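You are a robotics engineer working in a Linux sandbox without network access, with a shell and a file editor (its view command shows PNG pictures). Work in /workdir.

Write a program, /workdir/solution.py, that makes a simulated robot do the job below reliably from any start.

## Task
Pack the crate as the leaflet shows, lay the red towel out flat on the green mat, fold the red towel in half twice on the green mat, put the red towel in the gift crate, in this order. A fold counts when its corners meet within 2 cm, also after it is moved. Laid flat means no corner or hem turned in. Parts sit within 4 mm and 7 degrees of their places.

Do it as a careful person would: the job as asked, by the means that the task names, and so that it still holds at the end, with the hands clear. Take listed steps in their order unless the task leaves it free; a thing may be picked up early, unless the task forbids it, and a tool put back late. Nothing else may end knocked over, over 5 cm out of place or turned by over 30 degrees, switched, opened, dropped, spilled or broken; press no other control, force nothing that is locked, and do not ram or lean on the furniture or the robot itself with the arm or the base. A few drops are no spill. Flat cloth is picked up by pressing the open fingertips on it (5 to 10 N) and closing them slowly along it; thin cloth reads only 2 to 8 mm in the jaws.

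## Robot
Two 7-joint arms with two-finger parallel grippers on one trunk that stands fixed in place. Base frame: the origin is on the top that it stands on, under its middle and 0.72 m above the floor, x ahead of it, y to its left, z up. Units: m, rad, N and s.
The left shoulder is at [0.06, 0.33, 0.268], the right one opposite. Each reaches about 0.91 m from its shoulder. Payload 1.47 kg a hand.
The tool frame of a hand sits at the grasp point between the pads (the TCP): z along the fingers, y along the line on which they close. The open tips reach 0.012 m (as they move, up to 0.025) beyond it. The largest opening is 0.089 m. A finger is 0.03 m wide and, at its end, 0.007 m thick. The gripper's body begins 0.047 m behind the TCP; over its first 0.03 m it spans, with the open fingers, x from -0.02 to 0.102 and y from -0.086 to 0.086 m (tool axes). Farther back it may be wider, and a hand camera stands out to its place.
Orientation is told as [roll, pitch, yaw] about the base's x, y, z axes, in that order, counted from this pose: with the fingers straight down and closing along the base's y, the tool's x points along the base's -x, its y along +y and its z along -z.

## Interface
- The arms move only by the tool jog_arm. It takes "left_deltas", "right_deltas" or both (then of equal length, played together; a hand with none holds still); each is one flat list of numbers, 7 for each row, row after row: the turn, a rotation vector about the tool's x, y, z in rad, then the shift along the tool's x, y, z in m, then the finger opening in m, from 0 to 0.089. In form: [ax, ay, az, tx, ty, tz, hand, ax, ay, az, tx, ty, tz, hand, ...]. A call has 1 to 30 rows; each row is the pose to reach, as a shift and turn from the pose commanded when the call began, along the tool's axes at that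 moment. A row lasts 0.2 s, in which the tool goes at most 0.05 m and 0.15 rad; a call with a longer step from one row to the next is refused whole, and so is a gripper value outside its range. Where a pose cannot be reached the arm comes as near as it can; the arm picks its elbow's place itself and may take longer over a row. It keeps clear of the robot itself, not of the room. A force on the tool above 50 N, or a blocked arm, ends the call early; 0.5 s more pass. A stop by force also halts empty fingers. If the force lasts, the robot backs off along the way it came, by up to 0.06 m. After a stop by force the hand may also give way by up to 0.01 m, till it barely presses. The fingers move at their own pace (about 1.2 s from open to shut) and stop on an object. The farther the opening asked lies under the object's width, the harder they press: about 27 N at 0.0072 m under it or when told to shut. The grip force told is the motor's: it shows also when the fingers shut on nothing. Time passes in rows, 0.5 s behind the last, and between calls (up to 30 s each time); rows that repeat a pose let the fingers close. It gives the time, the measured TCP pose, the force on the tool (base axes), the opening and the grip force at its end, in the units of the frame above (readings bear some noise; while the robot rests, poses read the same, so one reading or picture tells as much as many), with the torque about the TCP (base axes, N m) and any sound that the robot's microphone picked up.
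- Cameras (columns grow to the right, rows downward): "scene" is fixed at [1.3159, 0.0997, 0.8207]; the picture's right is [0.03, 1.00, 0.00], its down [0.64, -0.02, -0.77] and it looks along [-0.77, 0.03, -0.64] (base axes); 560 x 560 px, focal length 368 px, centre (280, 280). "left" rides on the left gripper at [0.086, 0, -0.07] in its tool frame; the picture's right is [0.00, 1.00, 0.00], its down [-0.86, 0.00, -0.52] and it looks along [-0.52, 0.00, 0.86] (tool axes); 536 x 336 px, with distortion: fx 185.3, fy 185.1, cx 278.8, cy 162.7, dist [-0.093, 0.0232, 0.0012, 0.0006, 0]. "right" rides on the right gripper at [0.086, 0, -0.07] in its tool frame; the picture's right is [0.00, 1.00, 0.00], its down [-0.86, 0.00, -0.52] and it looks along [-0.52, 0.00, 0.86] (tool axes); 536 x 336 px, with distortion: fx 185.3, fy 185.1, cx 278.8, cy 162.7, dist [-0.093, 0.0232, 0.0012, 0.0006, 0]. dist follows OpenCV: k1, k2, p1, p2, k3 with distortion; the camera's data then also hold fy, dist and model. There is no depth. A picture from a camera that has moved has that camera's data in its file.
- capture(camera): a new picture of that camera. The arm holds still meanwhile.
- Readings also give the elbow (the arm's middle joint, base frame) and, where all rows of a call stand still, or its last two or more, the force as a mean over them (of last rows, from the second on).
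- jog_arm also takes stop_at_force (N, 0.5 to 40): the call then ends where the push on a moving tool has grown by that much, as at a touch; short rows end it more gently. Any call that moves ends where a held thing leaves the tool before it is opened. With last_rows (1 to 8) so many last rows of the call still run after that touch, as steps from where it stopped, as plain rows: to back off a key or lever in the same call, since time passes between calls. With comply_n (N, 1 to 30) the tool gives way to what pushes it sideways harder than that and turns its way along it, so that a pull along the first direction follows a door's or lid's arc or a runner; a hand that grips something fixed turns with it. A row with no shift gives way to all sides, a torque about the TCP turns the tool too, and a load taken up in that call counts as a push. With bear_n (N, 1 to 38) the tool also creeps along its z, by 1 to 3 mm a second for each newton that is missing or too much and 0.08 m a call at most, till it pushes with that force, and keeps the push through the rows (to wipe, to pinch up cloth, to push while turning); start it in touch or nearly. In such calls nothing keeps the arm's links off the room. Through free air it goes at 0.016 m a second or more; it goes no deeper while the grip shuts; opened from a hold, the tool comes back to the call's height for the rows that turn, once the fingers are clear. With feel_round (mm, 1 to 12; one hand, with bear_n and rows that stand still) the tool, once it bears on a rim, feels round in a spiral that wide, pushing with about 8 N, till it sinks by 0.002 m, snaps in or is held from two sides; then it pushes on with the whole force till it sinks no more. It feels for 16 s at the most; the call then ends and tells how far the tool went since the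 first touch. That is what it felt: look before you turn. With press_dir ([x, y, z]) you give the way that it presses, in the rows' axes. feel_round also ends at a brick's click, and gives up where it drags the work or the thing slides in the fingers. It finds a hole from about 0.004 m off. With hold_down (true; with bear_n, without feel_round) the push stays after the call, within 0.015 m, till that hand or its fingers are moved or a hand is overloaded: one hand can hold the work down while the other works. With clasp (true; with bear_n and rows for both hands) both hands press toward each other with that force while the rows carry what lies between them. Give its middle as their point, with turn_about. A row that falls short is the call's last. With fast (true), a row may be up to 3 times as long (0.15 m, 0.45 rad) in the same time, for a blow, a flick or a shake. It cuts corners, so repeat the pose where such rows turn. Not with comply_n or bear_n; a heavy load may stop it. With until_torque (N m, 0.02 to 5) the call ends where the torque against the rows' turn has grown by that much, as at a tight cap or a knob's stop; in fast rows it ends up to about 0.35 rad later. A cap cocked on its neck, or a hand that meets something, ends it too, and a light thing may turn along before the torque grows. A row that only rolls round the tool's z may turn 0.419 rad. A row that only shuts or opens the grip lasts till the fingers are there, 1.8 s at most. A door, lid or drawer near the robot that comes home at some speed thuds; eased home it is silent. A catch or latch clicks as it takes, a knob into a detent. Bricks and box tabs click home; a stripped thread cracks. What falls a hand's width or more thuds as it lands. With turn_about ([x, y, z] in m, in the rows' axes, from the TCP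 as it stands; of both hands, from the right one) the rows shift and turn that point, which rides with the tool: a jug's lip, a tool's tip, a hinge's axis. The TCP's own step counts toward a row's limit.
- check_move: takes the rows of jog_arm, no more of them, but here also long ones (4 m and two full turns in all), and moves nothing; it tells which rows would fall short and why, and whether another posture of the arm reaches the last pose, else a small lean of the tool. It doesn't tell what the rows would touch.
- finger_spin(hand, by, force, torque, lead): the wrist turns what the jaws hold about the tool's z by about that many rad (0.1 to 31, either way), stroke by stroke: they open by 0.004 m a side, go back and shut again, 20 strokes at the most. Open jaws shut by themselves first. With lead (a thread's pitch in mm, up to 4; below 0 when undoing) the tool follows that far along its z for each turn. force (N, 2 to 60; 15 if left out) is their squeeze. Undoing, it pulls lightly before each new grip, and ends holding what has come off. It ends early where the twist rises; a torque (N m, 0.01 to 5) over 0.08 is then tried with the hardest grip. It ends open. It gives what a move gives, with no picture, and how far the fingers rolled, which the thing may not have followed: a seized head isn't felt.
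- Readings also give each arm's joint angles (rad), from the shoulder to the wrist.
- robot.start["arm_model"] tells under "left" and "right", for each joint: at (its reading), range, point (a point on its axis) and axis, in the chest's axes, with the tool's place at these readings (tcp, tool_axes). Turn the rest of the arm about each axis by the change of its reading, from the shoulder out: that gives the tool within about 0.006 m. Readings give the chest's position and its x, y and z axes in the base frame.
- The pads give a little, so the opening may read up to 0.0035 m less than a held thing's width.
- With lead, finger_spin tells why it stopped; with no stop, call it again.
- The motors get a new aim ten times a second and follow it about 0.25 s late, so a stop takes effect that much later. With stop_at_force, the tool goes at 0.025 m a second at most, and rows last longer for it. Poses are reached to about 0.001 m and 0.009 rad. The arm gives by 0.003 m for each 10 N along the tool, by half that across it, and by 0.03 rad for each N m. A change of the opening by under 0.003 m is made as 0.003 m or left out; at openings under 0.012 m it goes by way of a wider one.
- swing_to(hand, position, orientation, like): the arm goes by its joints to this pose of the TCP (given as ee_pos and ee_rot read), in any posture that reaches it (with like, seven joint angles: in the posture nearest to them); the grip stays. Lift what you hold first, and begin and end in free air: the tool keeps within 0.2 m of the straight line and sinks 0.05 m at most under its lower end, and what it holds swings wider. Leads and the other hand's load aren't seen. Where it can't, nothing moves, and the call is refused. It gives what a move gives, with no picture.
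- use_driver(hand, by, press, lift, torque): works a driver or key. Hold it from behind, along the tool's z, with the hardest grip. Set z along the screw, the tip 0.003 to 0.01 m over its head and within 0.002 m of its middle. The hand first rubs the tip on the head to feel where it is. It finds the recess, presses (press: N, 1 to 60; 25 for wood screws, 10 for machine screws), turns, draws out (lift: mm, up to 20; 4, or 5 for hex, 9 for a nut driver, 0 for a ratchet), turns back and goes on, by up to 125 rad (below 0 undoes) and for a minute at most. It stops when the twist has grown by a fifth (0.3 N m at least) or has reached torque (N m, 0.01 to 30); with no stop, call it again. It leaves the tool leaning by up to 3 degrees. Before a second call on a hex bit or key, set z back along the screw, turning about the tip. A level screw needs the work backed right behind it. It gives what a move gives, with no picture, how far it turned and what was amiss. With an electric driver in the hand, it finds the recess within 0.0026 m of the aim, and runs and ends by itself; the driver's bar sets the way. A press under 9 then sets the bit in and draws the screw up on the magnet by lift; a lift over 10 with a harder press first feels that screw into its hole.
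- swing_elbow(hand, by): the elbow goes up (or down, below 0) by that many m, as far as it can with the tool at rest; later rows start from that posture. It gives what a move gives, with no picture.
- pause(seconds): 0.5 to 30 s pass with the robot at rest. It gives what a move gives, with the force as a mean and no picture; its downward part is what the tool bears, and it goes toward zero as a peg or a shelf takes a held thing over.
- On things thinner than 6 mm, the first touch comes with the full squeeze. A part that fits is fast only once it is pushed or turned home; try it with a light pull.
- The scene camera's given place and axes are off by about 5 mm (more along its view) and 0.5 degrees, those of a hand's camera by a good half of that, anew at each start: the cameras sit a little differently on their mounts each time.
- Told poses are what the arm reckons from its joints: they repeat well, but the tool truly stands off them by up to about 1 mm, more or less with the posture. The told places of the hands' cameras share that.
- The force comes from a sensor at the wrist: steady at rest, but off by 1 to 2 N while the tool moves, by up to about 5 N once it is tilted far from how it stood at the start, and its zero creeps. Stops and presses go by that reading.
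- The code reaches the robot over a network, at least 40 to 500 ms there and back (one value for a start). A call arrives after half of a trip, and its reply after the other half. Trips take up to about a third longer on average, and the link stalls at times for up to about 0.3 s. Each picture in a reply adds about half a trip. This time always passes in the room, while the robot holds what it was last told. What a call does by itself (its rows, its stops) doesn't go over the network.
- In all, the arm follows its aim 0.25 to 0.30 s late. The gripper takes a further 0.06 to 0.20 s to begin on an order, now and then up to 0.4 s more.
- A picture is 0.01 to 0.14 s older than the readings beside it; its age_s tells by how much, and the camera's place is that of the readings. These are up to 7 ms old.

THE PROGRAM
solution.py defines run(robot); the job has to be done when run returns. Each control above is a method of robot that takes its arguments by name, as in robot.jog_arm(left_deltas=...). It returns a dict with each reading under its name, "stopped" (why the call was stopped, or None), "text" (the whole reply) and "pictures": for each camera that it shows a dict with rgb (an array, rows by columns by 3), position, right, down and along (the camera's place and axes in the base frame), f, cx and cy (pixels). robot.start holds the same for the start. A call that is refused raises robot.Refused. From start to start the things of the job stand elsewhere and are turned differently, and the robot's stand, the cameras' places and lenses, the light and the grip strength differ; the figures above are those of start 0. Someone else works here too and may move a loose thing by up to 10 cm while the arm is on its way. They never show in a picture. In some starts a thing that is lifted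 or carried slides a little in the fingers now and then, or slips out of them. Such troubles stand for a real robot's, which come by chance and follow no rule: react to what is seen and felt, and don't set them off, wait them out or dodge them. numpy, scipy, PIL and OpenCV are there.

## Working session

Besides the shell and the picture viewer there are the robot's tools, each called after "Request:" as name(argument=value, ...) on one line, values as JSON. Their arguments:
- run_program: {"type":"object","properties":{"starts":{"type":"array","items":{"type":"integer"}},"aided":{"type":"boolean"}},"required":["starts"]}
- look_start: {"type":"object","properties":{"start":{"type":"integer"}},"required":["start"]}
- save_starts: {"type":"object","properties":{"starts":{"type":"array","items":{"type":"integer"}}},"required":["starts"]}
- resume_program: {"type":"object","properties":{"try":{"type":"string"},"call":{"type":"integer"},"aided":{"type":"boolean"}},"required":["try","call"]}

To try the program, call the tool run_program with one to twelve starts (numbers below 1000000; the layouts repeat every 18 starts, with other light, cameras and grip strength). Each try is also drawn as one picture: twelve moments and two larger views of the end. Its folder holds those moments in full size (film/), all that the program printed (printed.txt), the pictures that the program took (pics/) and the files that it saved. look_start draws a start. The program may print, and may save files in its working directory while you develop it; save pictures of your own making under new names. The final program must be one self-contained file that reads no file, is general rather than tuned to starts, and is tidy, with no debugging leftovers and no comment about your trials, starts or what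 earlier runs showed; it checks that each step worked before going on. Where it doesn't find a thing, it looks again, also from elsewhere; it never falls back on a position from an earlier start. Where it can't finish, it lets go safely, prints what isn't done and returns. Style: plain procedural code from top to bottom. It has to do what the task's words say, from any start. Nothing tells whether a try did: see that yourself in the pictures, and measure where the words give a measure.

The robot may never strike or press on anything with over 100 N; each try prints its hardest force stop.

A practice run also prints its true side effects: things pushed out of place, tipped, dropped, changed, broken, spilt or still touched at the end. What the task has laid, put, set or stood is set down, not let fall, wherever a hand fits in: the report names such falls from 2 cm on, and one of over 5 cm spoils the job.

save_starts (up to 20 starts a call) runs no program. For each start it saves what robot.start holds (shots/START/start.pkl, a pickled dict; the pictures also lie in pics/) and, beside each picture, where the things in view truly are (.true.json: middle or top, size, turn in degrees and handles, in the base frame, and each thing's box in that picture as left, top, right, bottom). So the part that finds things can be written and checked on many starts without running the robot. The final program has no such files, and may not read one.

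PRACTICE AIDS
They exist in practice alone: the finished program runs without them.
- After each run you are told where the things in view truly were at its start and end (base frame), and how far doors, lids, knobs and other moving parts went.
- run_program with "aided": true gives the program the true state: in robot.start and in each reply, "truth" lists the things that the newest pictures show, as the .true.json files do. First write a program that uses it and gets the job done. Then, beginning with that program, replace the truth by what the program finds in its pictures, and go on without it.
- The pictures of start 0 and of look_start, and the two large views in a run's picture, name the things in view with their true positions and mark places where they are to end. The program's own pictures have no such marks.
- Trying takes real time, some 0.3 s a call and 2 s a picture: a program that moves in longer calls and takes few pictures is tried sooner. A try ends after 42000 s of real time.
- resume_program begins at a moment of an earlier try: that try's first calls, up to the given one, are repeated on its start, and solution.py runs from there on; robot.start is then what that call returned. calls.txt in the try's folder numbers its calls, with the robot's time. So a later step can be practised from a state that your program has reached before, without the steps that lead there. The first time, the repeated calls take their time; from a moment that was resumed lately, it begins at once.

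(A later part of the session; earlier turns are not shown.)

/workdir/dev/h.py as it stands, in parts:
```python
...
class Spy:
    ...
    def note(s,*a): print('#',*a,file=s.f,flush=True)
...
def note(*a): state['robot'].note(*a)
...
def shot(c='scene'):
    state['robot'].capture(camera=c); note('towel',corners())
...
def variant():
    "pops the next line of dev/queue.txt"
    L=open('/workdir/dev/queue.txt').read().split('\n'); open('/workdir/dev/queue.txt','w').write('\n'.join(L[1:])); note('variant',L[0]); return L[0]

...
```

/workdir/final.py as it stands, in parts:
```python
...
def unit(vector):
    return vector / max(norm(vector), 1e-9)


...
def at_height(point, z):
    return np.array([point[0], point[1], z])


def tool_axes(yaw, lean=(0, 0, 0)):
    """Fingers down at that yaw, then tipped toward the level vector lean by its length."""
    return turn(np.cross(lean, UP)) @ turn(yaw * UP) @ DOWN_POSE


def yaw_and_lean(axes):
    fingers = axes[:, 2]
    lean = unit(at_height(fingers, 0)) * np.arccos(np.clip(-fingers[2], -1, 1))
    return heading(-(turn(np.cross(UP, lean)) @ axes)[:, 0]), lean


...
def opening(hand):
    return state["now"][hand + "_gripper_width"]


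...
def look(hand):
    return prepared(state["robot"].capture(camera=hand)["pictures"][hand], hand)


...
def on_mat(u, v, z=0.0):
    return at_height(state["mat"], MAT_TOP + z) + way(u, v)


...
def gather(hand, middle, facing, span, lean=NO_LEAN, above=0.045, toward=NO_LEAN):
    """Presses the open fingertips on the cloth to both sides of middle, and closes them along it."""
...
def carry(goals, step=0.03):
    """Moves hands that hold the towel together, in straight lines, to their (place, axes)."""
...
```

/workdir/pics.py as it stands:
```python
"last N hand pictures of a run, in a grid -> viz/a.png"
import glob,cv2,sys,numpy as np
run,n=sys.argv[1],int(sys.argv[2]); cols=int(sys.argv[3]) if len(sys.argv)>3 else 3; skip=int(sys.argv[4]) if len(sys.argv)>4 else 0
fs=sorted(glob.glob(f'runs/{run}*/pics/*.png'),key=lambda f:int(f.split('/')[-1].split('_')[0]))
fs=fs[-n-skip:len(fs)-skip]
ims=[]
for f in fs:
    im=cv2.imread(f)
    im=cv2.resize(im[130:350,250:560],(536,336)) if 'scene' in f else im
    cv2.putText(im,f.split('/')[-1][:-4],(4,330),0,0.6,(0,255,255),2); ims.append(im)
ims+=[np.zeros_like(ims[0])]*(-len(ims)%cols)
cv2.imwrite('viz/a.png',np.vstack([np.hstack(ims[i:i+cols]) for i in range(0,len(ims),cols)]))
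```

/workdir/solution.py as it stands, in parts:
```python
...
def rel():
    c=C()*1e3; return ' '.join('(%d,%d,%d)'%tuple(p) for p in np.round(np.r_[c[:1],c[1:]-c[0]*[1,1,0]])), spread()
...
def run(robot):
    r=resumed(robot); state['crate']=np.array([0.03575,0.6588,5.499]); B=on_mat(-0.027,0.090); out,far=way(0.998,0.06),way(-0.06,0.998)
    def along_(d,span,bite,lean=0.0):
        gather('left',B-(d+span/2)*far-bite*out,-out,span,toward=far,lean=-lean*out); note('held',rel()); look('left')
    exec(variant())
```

Request:
resume_program(try="120_start201", call=319, aided=true)

```text
start 201: the program ran to its end; ended at 765 s after 32 calls; force stops 0; side effects: none; picture: runs/121_start201/film.png
truly, at the start (base frame, m): long divider middle [0.544, 0.056, 0.031], turned -135.0 degrees; short divider middle [0.47, 0.067, 0.031], turned -135.0 degrees; short divider middle [0.428, 0.11, 0.031], turned -135.0 degrees; greeting board middle [0.527, 0.166, 0.049], turned 135.0 degrees; tea tin middle [0.704, 0.18, 0.035], turned 71.0 degrees; candle tin middle [0.596, 0.281, 0.031], turned -21.0 degrees; cocoa tin middle [0.632, 0.0, 0.033], turned 160.0 degrees; red towel middle [0.345, 0.393, 0.025], its own corners [[0.369, 0.409, 0.005], [0.255, 0.412, 0.004], [0.386, 0.334, 0.051], [0.486, 0.324, 0.004]], 22% lying open; green mat top [0.29, 0.368, 0.003], turned 135.0 degrees; gift crate top [0.064, 0.686, 0.005], turned 135.0 degrees; gift crate leaflet middle [0.363, -0.118, 0.133], turned 138.0 degrees
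truly, at the end (base frame, m): long divider middle [-0.004, 0.619, 0.03], turned -45.0 degrees; short divider middle [0.0, 0.567, 0.03], turned -135.0 degrees; short divider middle [-0.055, 0.623, 0.03], turned -135.0 degrees; greeting board middle [-0.065, 0.557, 0.065], turned -45.0 degrees; tea tin middle [0.024, 0.533, 0.04], turned -142.0 degrees; candle tin middle [-0.032, 0.592, 0.036], turned 119.0 degrees; cocoa tin middle [-0.087, 0.647, 0.038], turned -36.0 degrees; red towel middle [0.069, 0.692, 0.01], its own corners [[0.178, 0.642, 0.012], [0.172, 0.643, 0.008], [0.171, 0.645, 0.006], [0.173, 0.686, 0.012]], 28% lying open; green mat top [0.29, 0.368, 0.003], turned 135.0 degrees; gift crate top [0.064, 0.687, 0.005], turned 135.0 degrees; gift crate middle [0.032, 0.655, 0.021], turned 135.0 degrees; gift crate leaflet middle [0.363, -0.118, 0.133], turned 138.0 degrees; square stamp middle [-0.29, 0.375, 0.016], turned -33.0 degrees; oblong stamp middle [-0.346, 0.431, 0.016], turned 25.0 degrees
```

```bash
cd /workdir; grep '^#' runs/121_start201/log.txt | cut -c3-150
```

```text
variant along_(0.025,0.06,0.008); drag(0.03,0.078,0.3); slide(0.045,0.001)
gathered left (-32,35,0) 0.0021 13.4
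held ('(-218,74,1) (1,-4,3) (-6,-3,4) (5,11,7)', 17)
0.285 ('(-82,109,1) (1,-4,3) (-5,-1,4) (20,14,5)', 29) 0.0021
0.175 ('(40,118,1) (0,-4,3) (-6,-1,4) (40,16,1)', 50) 0.0021
0.065 ('(150,119,1) (-1,-4,3) (-6,0,5) (43,19,2)', 52) 0.0021
-0.025 ('(245,121,19) (-7,-1,24) (-10,6,27) (38,25,37)', 53) 0.0021
-0.072 ('(278,118,3) (-4,-1,5) (-7,4,9) (45,32,6)', 59) 0.0021
-0.085 ('(283,114,3) (-2,-2,5) (-7,3,9) (39,39,6)', 58) 0.0021
STOWED ('(283,114,3) (-2,-2,5) (-7,3,9) (40,38,6)', 59)
slide [-43. -38.]
touched 0.0358 [-0.2 -0.6  1.5]
slid 0.0372 [ 0.  -0.7  0. ] ('(281,110,3) (-2,-1,5) (-7,3,9) (28,30,9)', 44)
after ('(281,110,3) (-2,-1,5) (-7,3,9) (28,30,9)', 44)
```

```bash
cd /workdir; python pics.py 121 4 2
```

```text
(no output)
```

View /workdir/viz/a.png

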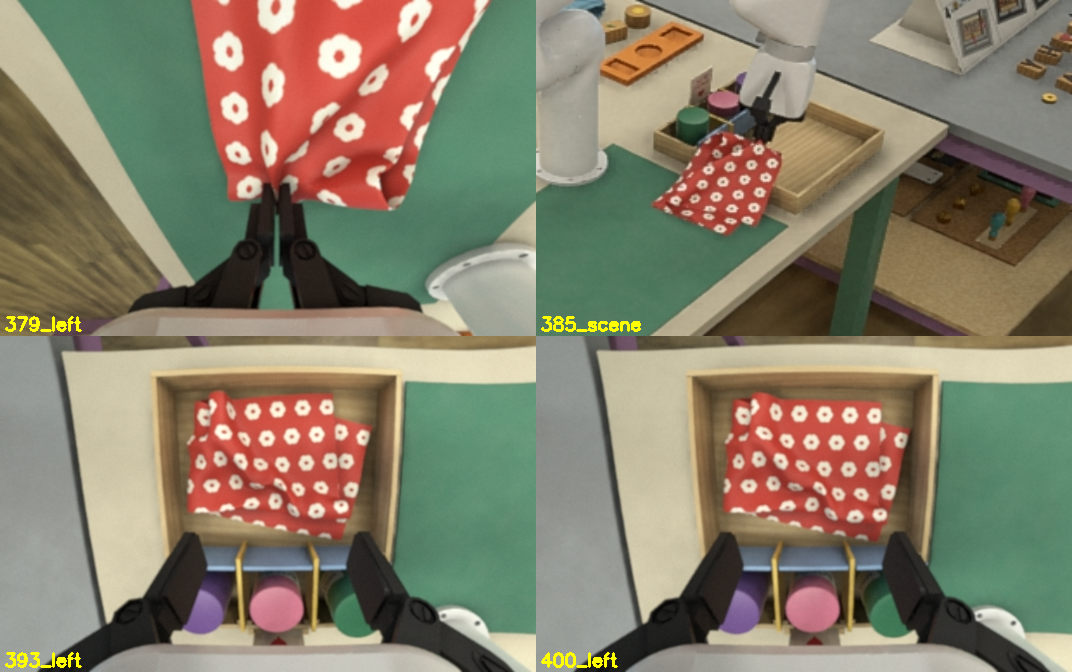

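```bash
cd /workdir; python - <<'E'
s=open('solution.py').read()
s=s.replace('''    exec(variant())''','''    def B_(inner,bite):
        span=inner+0.01; gather('left',B+(0.01-span/2)*far-bite*out,-out,span,toward=-far)
    def short(turned,v=0.04,lean=-0.25):
        note('held',rel()); look('left'); yaw=yaw_and_lean(aim('left')[1])[0]
        for u,z,k in ((0.08,0.06,0.5),(0.19,0.1,1)):
            carry({'left':(at_height(on_mat(u,v),z),tool_axes(yaw+turned,k*lean*way(1,0)))},0.02); look('left'); note(u,rel(),opening('left'))
        shot()
    bis=unit(far-out); N=B-0.139*far
    exec(variant())''')
open('solution.py','w').write(s)
E
cat > dev/queue.txt <<'E'
B_(0.045,0.0); short(0.4)
gather('left',B-0.05*far-0.007*out,far,0.03,toward=-out); short(0.15)
gather('left',N+0.02*bis,bis,0.08); short(-0.5,0.0)
B_(0.065,0.002); short(0.4)
E
```

```text
(no output)
```

Request:
resume_program(try="120_start201", call=319, aided=true)

```text
start 201: the program ran to its end; ended at 720 s after 15 calls; force stops 0; side effects: gc towel is still touched; picture: runs/122_start201/film.png
truly, at the start (base frame, m): long divider middle [0.544, 0.056, 0.031], turned -135.0 degrees; short divider middle [0.47, 0.067, 0.031], turned -135.0 degrees; short divider middle [0.428, 0.11, 0.031], turned -135.0 degrees; greeting board middle [0.527, 0.166, 0.049], turned 135.0 degrees; tea tin middle [0.704, 0.18, 0.035], turned 71.0 degrees; candle tin middle [0.596, 0.281, 0.031], turned -21.0 degrees; cocoa tin middle [0.632, 0.0, 0.033], turned 160.0 degrees; red towel middle [0.345, 0.393, 0.025], its own corners [[0.369, 0.409, 0.005], [0.255, 0.412, 0.004], [0.386, 0.334, 0.051], [0.486, 0.324, 0.004]], 22% lying open; green mat top [0.29, 0.368, 0.003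], turned 135.0 degrees; gift crate top [0.064, 0.686, 0.005], turned 135.0 degrees; gift crate leaflet middle [0.363, -0.118, 0.133], turned 138.0 degrees
truly, at the end (base frame, m): long divider middle [-0.004, 0.619, 0.03], turned -45.0 degrees; short divider middle [0.0, 0.567, 0.03], turned -135.0 degrees; short divider middle [-0.055, 0.623, 0.03], turned -135.0 degrees; tea tin middle [0.024, 0.533, 0.04], turned -142.0 degrees; cocoa tin middle [-0.087, 0.647, 0.038], turned -36.0 degrees; red towel middle [0.255, 0.468, 0.036], its own corners [[0.353, 0.504, 0.007], [0.353, 0.498, 0.006], [0.354, 0.5, 0.004], [0.333, 0.52, 0.011]], 21% lying open; green mat top [0.29, 0.368, 0.003], turned 135.0 degrees; gift crate top [0.064, 0.687, 0.005], turned 135.0 degrees; gift crate middle [0.032, 0.655, 0.021], turned 135.0 degrees; gift crate leaflet middle [0.363, -0.118, 0.133], turned 138.0 degrees
```

Request:
resume_program(try="120_start201", call=319, aided=true)

```text
start 201: the program ran to its end; ended at 718 s after 15 calls; force stops 0; side effects: gc towel is still touched; picture: runs/123_start201/film.png
truly, at the start (base frame, m): long divider middle [0.544, 0.056, 0.031], turned -135.0 degrees; short divider middle [0.47, 0.067, 0.031], turned -135.0 degrees; short divider middle [0.428, 0.11, 0.031], turned -135.0 degrees; greeting board middle [0.527, 0.166, 0.049], turned 135.0 degrees; tea tin middle [0.704, 0.18, 0.035], turned 71.0 degrees; candle tin middle [0.596, 0.281, 0.031], turned -21.0 degrees; cocoa tin middle [0.632, 0.0, 0.033], turned 160.0 degrees; red towel middle [0.345, 0.393, 0.025], its own corners [[0.369, 0.409, 0.005], [0.255, 0.412, 0.004], [0.386, 0.334, 0.051], [0.486, 0.324, 0.004]], 22%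 lying open; green mat top [0.29, 0.368, 0.003], turned 135.0 degrees; gift crate top [0.064, 0.686, 0.005], turned 135.0 degrees; gift crate leaflet middle [0.363, -0.118, 0.133], turned 138.0 degrees
truly, at the end (base frame, m): long divider middle [-0.004, 0.619, 0.03], turned -45.0 degrees; short divider middle [0.0, 0.567, 0.03], turned -135.0 degrees; short divider middle [-0.055, 0.623, 0.03], turned -135.0 degrees; greeting board middle [-0.065, 0.557, 0.065], turned -45.0 degrees; tea tin middle [0.024, 0.533, 0.04], turned -142.0 degrees; candle tin middle [-0.032, 0.592, 0.036], turned 119.0 degrees; cocoa tin middle [-0.087, 0.647, 0.038], turned -36.0 degrees; red towel middle [0.236, 0.474, 0.027], its own corners [[0.348, 0.471, 0.008], [0.341, 0.473, 0.006], [0.343, 0.476, 0.004], [0.347, 0.476, 0.011]], 22% lying open; green mat top [0.29, 0.368, 0.003], turned 135.0 degrees; gift crate top [0.064, 0.687, 0.005], turned 135.0 degrees; gift crate middle [0.032, 0.655, 0.021], turned 135.0 degrees; gift crate leaflet middle [0.363, -0.118, 0.133], turned 138.0 degrees
```

Request:
resume_program(try="120_start201", call=319, aided=true)

```text
start 201: the program ran to its end; ended at 714 s after 8 calls; force stops 0; side effects: gc towel is still touched; picture: runs/124_start201/film.png
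truly, at the start (base frame, m): long divider middle [0.544, 0.056, 0.031], turned -135.0 degrees; short divider middle [0.47, 0.067, 0.031], turned -135.0 degrees; short divider middle [0.428, 0.11, 0.031], turned -135.0 degrees; greeting board middle [0.527, 0.166, 0.049], turned 135.0 degrees; tea tin middle [0.704, 0.18, 0.035], turned 71.0 degrees; candle tin middle [0.596, 0.281, 0.031], turned -21.0 degrees; cocoa tin middle [0.632, 0.0, 0.033], turned 160.0 degrees; red towel middle [0.345, 0.393, 0.025], its own corners [[0.369, 0.409, 0.005], [0.255, 0.412, 0.004], [0.386, 0.334, 0.051], [0.486, 0.324, 0.004]], 22% lying open; green mat top [0.29, 0.368, 0.003], turned 135.0 degrees; gift crate top [0.064, 0.686, 0.005], turned 135.0 degrees; gift crate leaflet middle [0.363, -0.118, 0.133], turned 138.0 degrees
truly, at the end (base frame, m): long divider middle [-0.004, 0.619, 0.03], turned -45.0 degrees; short divider middle [0.0, 0.567, 0.03], turned -135.0 degrees; short divider middle [-0.055, 0.623, 0.03], turned -135.0 degrees; greeting board middle [-0.065, 0.557, 0.065], turned -45.0 degrees; tea tin middle [0.024, 0.533, 0.04], turned -142.0 degrees; candle tin middle [-0.032, 0.592, 0.036], turned 119.0 degrees; cocoa tin middle [-0.087, 0.647, 0.038], turned -36.0 degrees; red towel middle [0.385, 0.298, 0.014], its own corners [[0.493, 0.258, 0.009], [0.488, 0.261, 0.006], [0.492, 0.262, 0.004], [0.49, 0.264, 0.012]], 22% lying open; green mat top [0.29, 0.368, 0.003], turned 135.0 degrees; gift crate top [0.064, 0.687, 0.005], turned 135.0 degrees; gift crate leaflet middle [0.363, -0.118, 0.133], turned 138.0 degrees; gift crate middle [0.032, 0.655, 0.021], turned 135.0 degrees
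```

Request:
resume_program(try="120_start201", call=319, aided=true)

```text
start 201: the program ran to its end; ended at 720 s after 15 calls; force stops 0; side effects: gc towel is still touched; picture: runs/125_start201/film.png
truly, at the start (base frame, m): long divider middle [0.544, 0.056, 0.031], turned -135.0 degrees; short divider middle [0.47, 0.067, 0.031], turned -135.0 degrees; short divider middle [0.428, 0.11, 0.031], turned -135.0 degrees; greeting board middle [0.527, 0.166, 0.049], turned 135.0 degrees; tea tin middle [0.704, 0.18, 0.035], turned 71.0 degrees; candle tin middle [0.596, 0.281, 0.031], turned -21.0 degrees; cocoa tin middle [0.632, 0.0, 0.033], turned 160.0 degrees; red towel middle [0.345, 0.393, 0.025], its own corners [[0.369, 0.409, 0.005], [0.255, 0.412, 0.004], [0.386, 0.334, 0.051], [0.486, 0.324, 0.004]], 22% lying open; green mat top [0.29, 0.368, 0.003], turned 135.0 degrees; gift crate top [0.064, 0.686, 0.005], turned 135.0 degrees; gift crate leaflet middle [0.363, -0.118, 0.133], turned 138.0 degrees
truly, at the end (base frame, m): long divider middle [-0.004, 0.619, 0.03], turned -45.0 degrees; short divider middle [0.0, 0.567, 0.03], turned -135.0 degrees; short divider middle [-0.055, 0.623, 0.03], turned -135.0 degrees; greeting board middle [-0.065, 0.557, 0.065], turned -45.0 degrees; tea tin middle [0.024, 0.533, 0.04], turned -142.0 degrees; cocoa tin middle [-0.087, 0.647, 0.038], turned -36.0 degrees; red towel middle [0.251, 0.472, 0.032], its own corners [[0.353, 0.503, 0.006], [0.355, 0.495, 0.006], [0.357, 0.495, 0.004], [0.343, 0.512, 0.011]], 21% lying open; green mat top [0.29, 0.368, 0.003], turned 135.0 degrees; gift crate top [0.064, 0.687, 0.005], turned 135.0 degrees; gift crate middle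 [0.032, 0.655, 0.021], turned 135.0 degrees; gift crate leaflet middle [0.363, -0.118, 0.133], turned 138.0 degrees
```

```bash
cd /workdir; cat > cmp.py <<'E'
"hand pictures of several runs, one row each"
import glob,cv2,sys,numpy as np
n=int(sys.argv[1]); rows=[]
for run in sys.argv[2:]:
    print(run,*[l[2:150] for l in open(glob.glob(f'runs/{run}*/log.txt')[0]) if l[0]=='#' and not l.startswith('# towel')],end='')
    fs=sorted(glob.glob(f'runs/{run}*/pics/*.png'),key=lambda f:int(f.split('/')[-1].split('_')[0]))[-n:]
    ims=[cv2.resize(cv2.imread(f)[200:330,300:510] if 'scene' in f else cv2.imread(f),(402,252),interpolation=cv2.INTER_AREA) for f in fs]
    rows.append(np.hstack(ims+[np.zeros_like(ims[0])]*(n-len(ims))))
cv2.imwrite('viz/a.png',np.vstack(rows))
E
python cmp.py 4 122 123 124 125
```

```text
122 variant B_(0.045,0.0); short(0.4)
 gathered left (-26,73,0) 0.0075 20.3
 held ('(-214,78,1) (0,-4,3) (-4,-1,5) (16,8,9)', 22)
 0.08 ('(-97,118,1) (0,-3,3) (1,3,6) (28,5,7)', 29) 0.0072
 0.19 ('(49,137,1) (-1,-2,3) (4,2,4) (29,-1,8)', 30) 0.0072
123 variant gather('left',B-0.05*far-0.007*out,far,0.03,toward=-out); short(0.15)
 gathered left (-31,40,0) 0.0045 27.9
 held ('(-215,77,1) (1,-4,3) (-6,-1,5) (-3,3,8)', 9)
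 0.08 ('(-88,108,1) (0,-3,3) (-7,0,5) (-2,4,9)', 9) 0.0045
 0.19 ('(40,113,1) (-1,-4,3) (-7,0,5) (-3,3,8)', 8) 0.0045
124 variant gather('left',N+0.02*bis,bis,0.08); short(-0.5,0.0)
 gathered left (-34,-35,0) 0.0045 28.6
 held ('(-217,67,1) (2,-4,3) (-4,-2,6) (3,0,9)', 8)
 FAILED Trouble('a hand would come too near its own base') [('run', 39), ('<module>', 1), ('short', 36), ('carry', 1562)]
125 variant B_(0.065,0.002); short(0.4)
 gathered left (-27,62,0) 0.0132 27.9
 held ('(-210,79,1) (3,-1,3) (1,1,11) (13,1,23)', 26)
 0.08 ('(-95,112,1) (2,-1,3) (6,4,5) (21,6,9)', 23) 0.0129
 0.19 ('(44,136,1) (1,-1,3) (8,3,3) (22,2,8)', 23) 0.0129
```

View /workdir/viz/a.png

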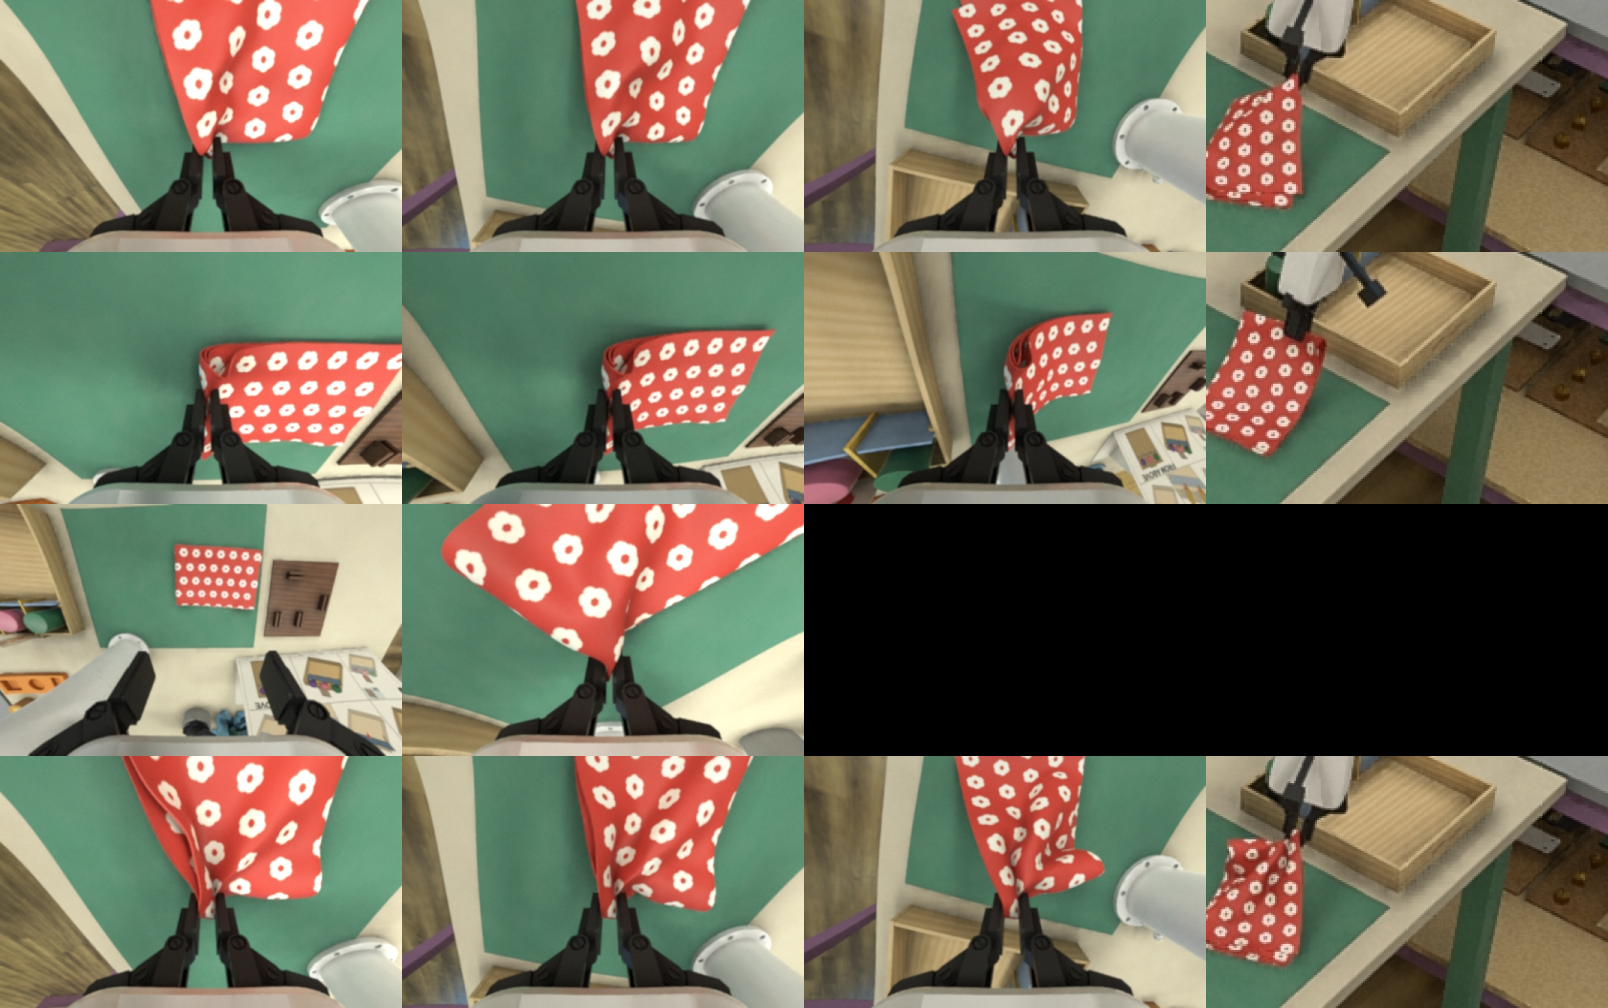

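```bash
cd /workdir && cat src/f_fold.py && cat src/g_run.py
```

```text
# ---------------------------------------------------------------- folding it and putting it away

STRIP = 0.008           # of the lower layer, which the first fold leaves bare


def drape(direction, end, forth, path):
    """Lifts the line that the hands hold, so that the two halves hang together, and trails them down.

    The hands turn till their line has that direction, and go forth to the end. Each step of the path
    gives the way that is left, the height, how each hand leans forth, and the speed.
    """
    held = {hand: aim(hand) for hand in HANDS}
    half = at_height(held["left"][0] - held["right"][0], 0) / 2
    twist = turn(wrap(heading(direction) - heading(half)) * UP)
    for number, (far, z, leans, step) in enumerate(path):
        carry({hand: (end - far * forth + z * UP + side * twist @ half,
                      turn(lean * np.cross(forth, UP)) @ twist @ held[hand][1])
               for hand, side, lean in zip(HANDS, (1, -1), leans)}, step)
        if number == 1:
            state["now"] = state["robot"].pause(seconds=1.5)
        note("drape", far, z, corners())
    let_go(width=0.028)
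    stand_by("right")


def measure_fold(size, direction, aside):
    """The map and frame of the folded towel; too large an outline tells that its corners have not met."""
    view = cells, cloth, _ = towel_map(aside)
    frame = middle, _, sides = frame_of(cells, cloth, direction)
    note("folded", mm(middle), sides - size, round(cloth.sum() * MAP_CELL ** 2 / sides.prod(), 3), spread())
    if np.abs(sides - size).max() > 0.02:
        raise Trouble("the corners of the fold do not meet")
    return view, frame


def hem_near(cells, cloth, place, out):
    """Where the towel ends on the line through a place."""
    beyond, aside = np.moveaxis((cells - place) @ np.c_[out, np.cross(UP, out)], -1, 0)
    band = (np.abs(aside) < 0.025) & (np.abs(beyond) < 0.016)
    return place + (cloth[band].mean() - 0.5) * 0.032 * out


def end_pattern(view, middle, axes, sides):
    """Where the flowers on top lie from the middle of the towel's far edge."""
    spots = (flowers_on(*view) - hem_near(*view[:2], middle + sides[0] / 2 * axes[0], axes[0])) @ axes.T
    return spots[(np.abs(spots - (-0.05, 0)) < (0.04, 0.06)).all(1)]


def draw_back(place, out, far):
    """Presses the open fingertips on the top layer and slides it that far against the way out."""
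    approach("left", at_height(place, 0.06), reaching("left", at_height(place, 0.03), out), 0.08)
    touch_mat("left", tip_length(0.08))
    start = aim("left")
    end = (start[0] - far * out, start[1])
    play({"left": [start] * 2 + line(start, end, 0.003) + [end] * 2}, bear_n=4.0)
    rise("left", 0.07)
    note("drawn", corners())


def fold_once(view):
    """Folds the long hems onto each other on the far side, with a narrow strip of the lower one bare."""
    middle, axes, sides = frame_of(*view[:2], way(0, 1))
    flat = end_pattern(view, middle, axes, sides)
    for hand, inward in zip(HANDS, (axes[1], -axes[1])):
        pinch(hand, middle - (sides[1] / 2 - 0.018) * inward, inward, 0.05)
    drape(way(1, 0.06), on_mat(-0.018, -0.035), way(0.06, -1), (
        (0.12, 0.14, (-0.3, -0.45), 0.03), (0.17, 0.19, (-0.5, -0.65), 0.03), (0.175, 0.16, (-0.5, -0.65), 0.03),
        (0.11, 0.115, (-0.3, -0.5), 0.015), (0.035, 0.04, (0.2, -0.2), 0.02), (0.0, 0.036, (0.4, -0.1), 0.006)))
    for _ in range(4):
        view, (middle, axes, sides) = measure_fold(TOWEL[::-1] / (2, 1), way(0, 1), 0.0)
        back, aside = (flat[:, None] - end_pattern(view, middle, axes, sides)).reshape(-1, 2).T
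        strips = back[(np.abs(aside) < 0.008) & (np.abs(back - STRIP) < PITCH / 2)]
        note("strip", np.round(np.sort(strips) * 1e3, 1))
        if len(strips) < 3:
            break
        lacking = STRIP - np.median(strips)
        if -0.004 < lacking < 0.0015:
            return middle, axes, sides
        draw_back(middle + 0.01 * axes[0], axes[0], 1.3 * lacking + np.copysign(0.002, lacking))
    raise Trouble("the long hems do not lie on each other")


def pinch_edge(hand, place, out, facing, span, depth, lean):
    """Pinches an edge with fingers that lean in over it, so that only their corners touch, at that depth."""
    gather(hand, place - (depth + 0.015 * np.cos(lean)) * out, facing, span, lean=-lean * out)


def pinch_open_edge(middle, axes, sides):
    """Fingers only pick up the layer that they touch, so they come down on the bare strip of the lower one."""
    out, lean = axes[0], 0.55
    hem = middle + sides[0] / 2 * out
    travel("left", at_height(hem, 0.1), tool_axes(heading(-out), -0.2 * out), 0.1, 0.06)
    cells = grid(hem, 0.05, MAP_CELL) + (MAT_TOP + 0.001) * UP
    seen = hem_near(cells, cloth_on(look("left"), cells), hem, out)
    note("hem", mm(hem), mm(seen))
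    pinch_edge("left", seen, out, out, 0.045, 0.003, lean)
    rise("left", 0.07)
    note("tent", corners())
    picture = look("left")
    under = np.median(sample(contrast(picture, "green"), project(picture, grid(seen - 0.02 * out, 0.004, MAP_CELL))))
    note("under", under)
    if not holds_cloth("left"):
        raise Trouble("the lower layer was not caught")


def fold_again(middle, axes, sides):
    """Folds the short hems onto each other, to the right."""
    pinch_open_edge(middle, axes, sides)
    pinch_edge("right", middle - sides[0] / 2 * axes[0], -axes[0], axes[0], 0.05, 0.005, 0.35)
    forth = way(0.95, -0.3)
    drape(way(0.3, 0.95), on_mat(0.01, 0.01), forth, (
        (0.13, 0.17, (0, 0), 0.03), (0.225, 0.25, (0, 0), 0.03), (0.23, 0.22, (0, 0), 0.03), (0.165, 0.17, (0, 0), 0.015),
        (0.035, 0.042, (-0.15, -0.15), 0.02), (0.0, 0.038, (-0.2, -0.2), 0.006)))
    return measure_fold(TOWEL / 2, forth, -0.1)[1]


def crate_view():
    return viewpoint(at_height(shifted(state["crate"], 0, 0.04), 0.23), heading(way(0, -1)), 0.4)


def stow(middle, axes, sides):
    """Draws the folded towel over the crate's wall into the large compartment.

    It is held where the long hems run round the last fold: drawn by these, the corners stay together.
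    """
    out, far = axes
    corner = middle + sides / 2 @ axes
    look_at_crate(crate_view)
    travel("left", *viewpoint(at_height(corner, 0.17) - 0.03 * far, heading(-out), 0.2), 0.1, OPEN)
    cells = grid(corner, 0.12, MAP_CELL) + (MAT_TOP + 0.008) * UP
    cloth = cloth_on(look("left"), cells)
    seen = hem_near(cells, cloth, corner - 0.05 * far, out) + 0.05 * far
    seen = hem_near(cells, cloth, seen - 0.04 * out, far) + 0.04 * out
    note("corner", mm(corner), mm(seen), rel())
    pinch("left", seen - 0.018 * far - 0.008 * out, -out, 0.055, toward=-far)
    note("held", rel())
    for x, y, z, yaw, lean, step in (
            (0.285, 0.02, 0.06, -0.4, -0.1, 0.015), (0.175, 0.012, 0.1, -0.45, -0.25, 0.015),
            (0.065, 0.012, 0.1, -0.45, -0.25, 0.012), (-0.025, 0.026, 0.085, -0.3, -0.2, 0.01),
            (-0.072, 0.056, 0.06, 0.0, 0.0, 0.008), (-0.085, 0.096, 0.048, 0.18, 0.1, 0.006)):
        place = shifted(state["crate"], x, y, np.pi - yaw)
        carry({"left": (at_height(place, z), leaning(place[2], lean))}, step)
        note("dragged", x, rel(), opening("left"))
    set_fingers("left", 0.05)
    note("opened", rel())
    rise("left", 0.07)
    set_fingers("left", OPEN)
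    look_at_crate(crate_view)
    note("STOWED", rel())
# ---------------------------------------------------------------- the job

def put_towel_away():
    state["hanging"] = on_mat(-0.15, 0.02)
    for tries_left in range(0, -1, -1):
        view = lay_out()
        note("FLAT", corners())
        try:
            stow(*fold_again(*fold_once(view)))
            return
        except Trouble as trouble:
            note("TROUBLE", trouble, corners())
            if not tries_left:
                raise
            print("Once more:", trouble)
            put_down()


def run(robot):
    state.update(robot=robot, now=robot.start, aim={}, asked=dict.fromkeys(HANDS, OPEN),
                 mount={hand: np.zeros(6) for hand in HANDS}, gains={hand: np.ones(3) for hand in HANDS},
                 places={}, feet={}, tried=[], chance=np.random.default_rng(0))
    undone = "packing the crate, and spreading, folding and packing the towel"
    try:
        pack_crate(survey(robot.start))
        note("PACKED")
        undone = "spreading, folding and packing the towel"
        put_towel_away()
    except (Trouble, robot.Refused) as trouble:
        print(f"Not done: {undone} ({trouble}).")
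    for hand in HANDS:
        clear_away(hand)
```

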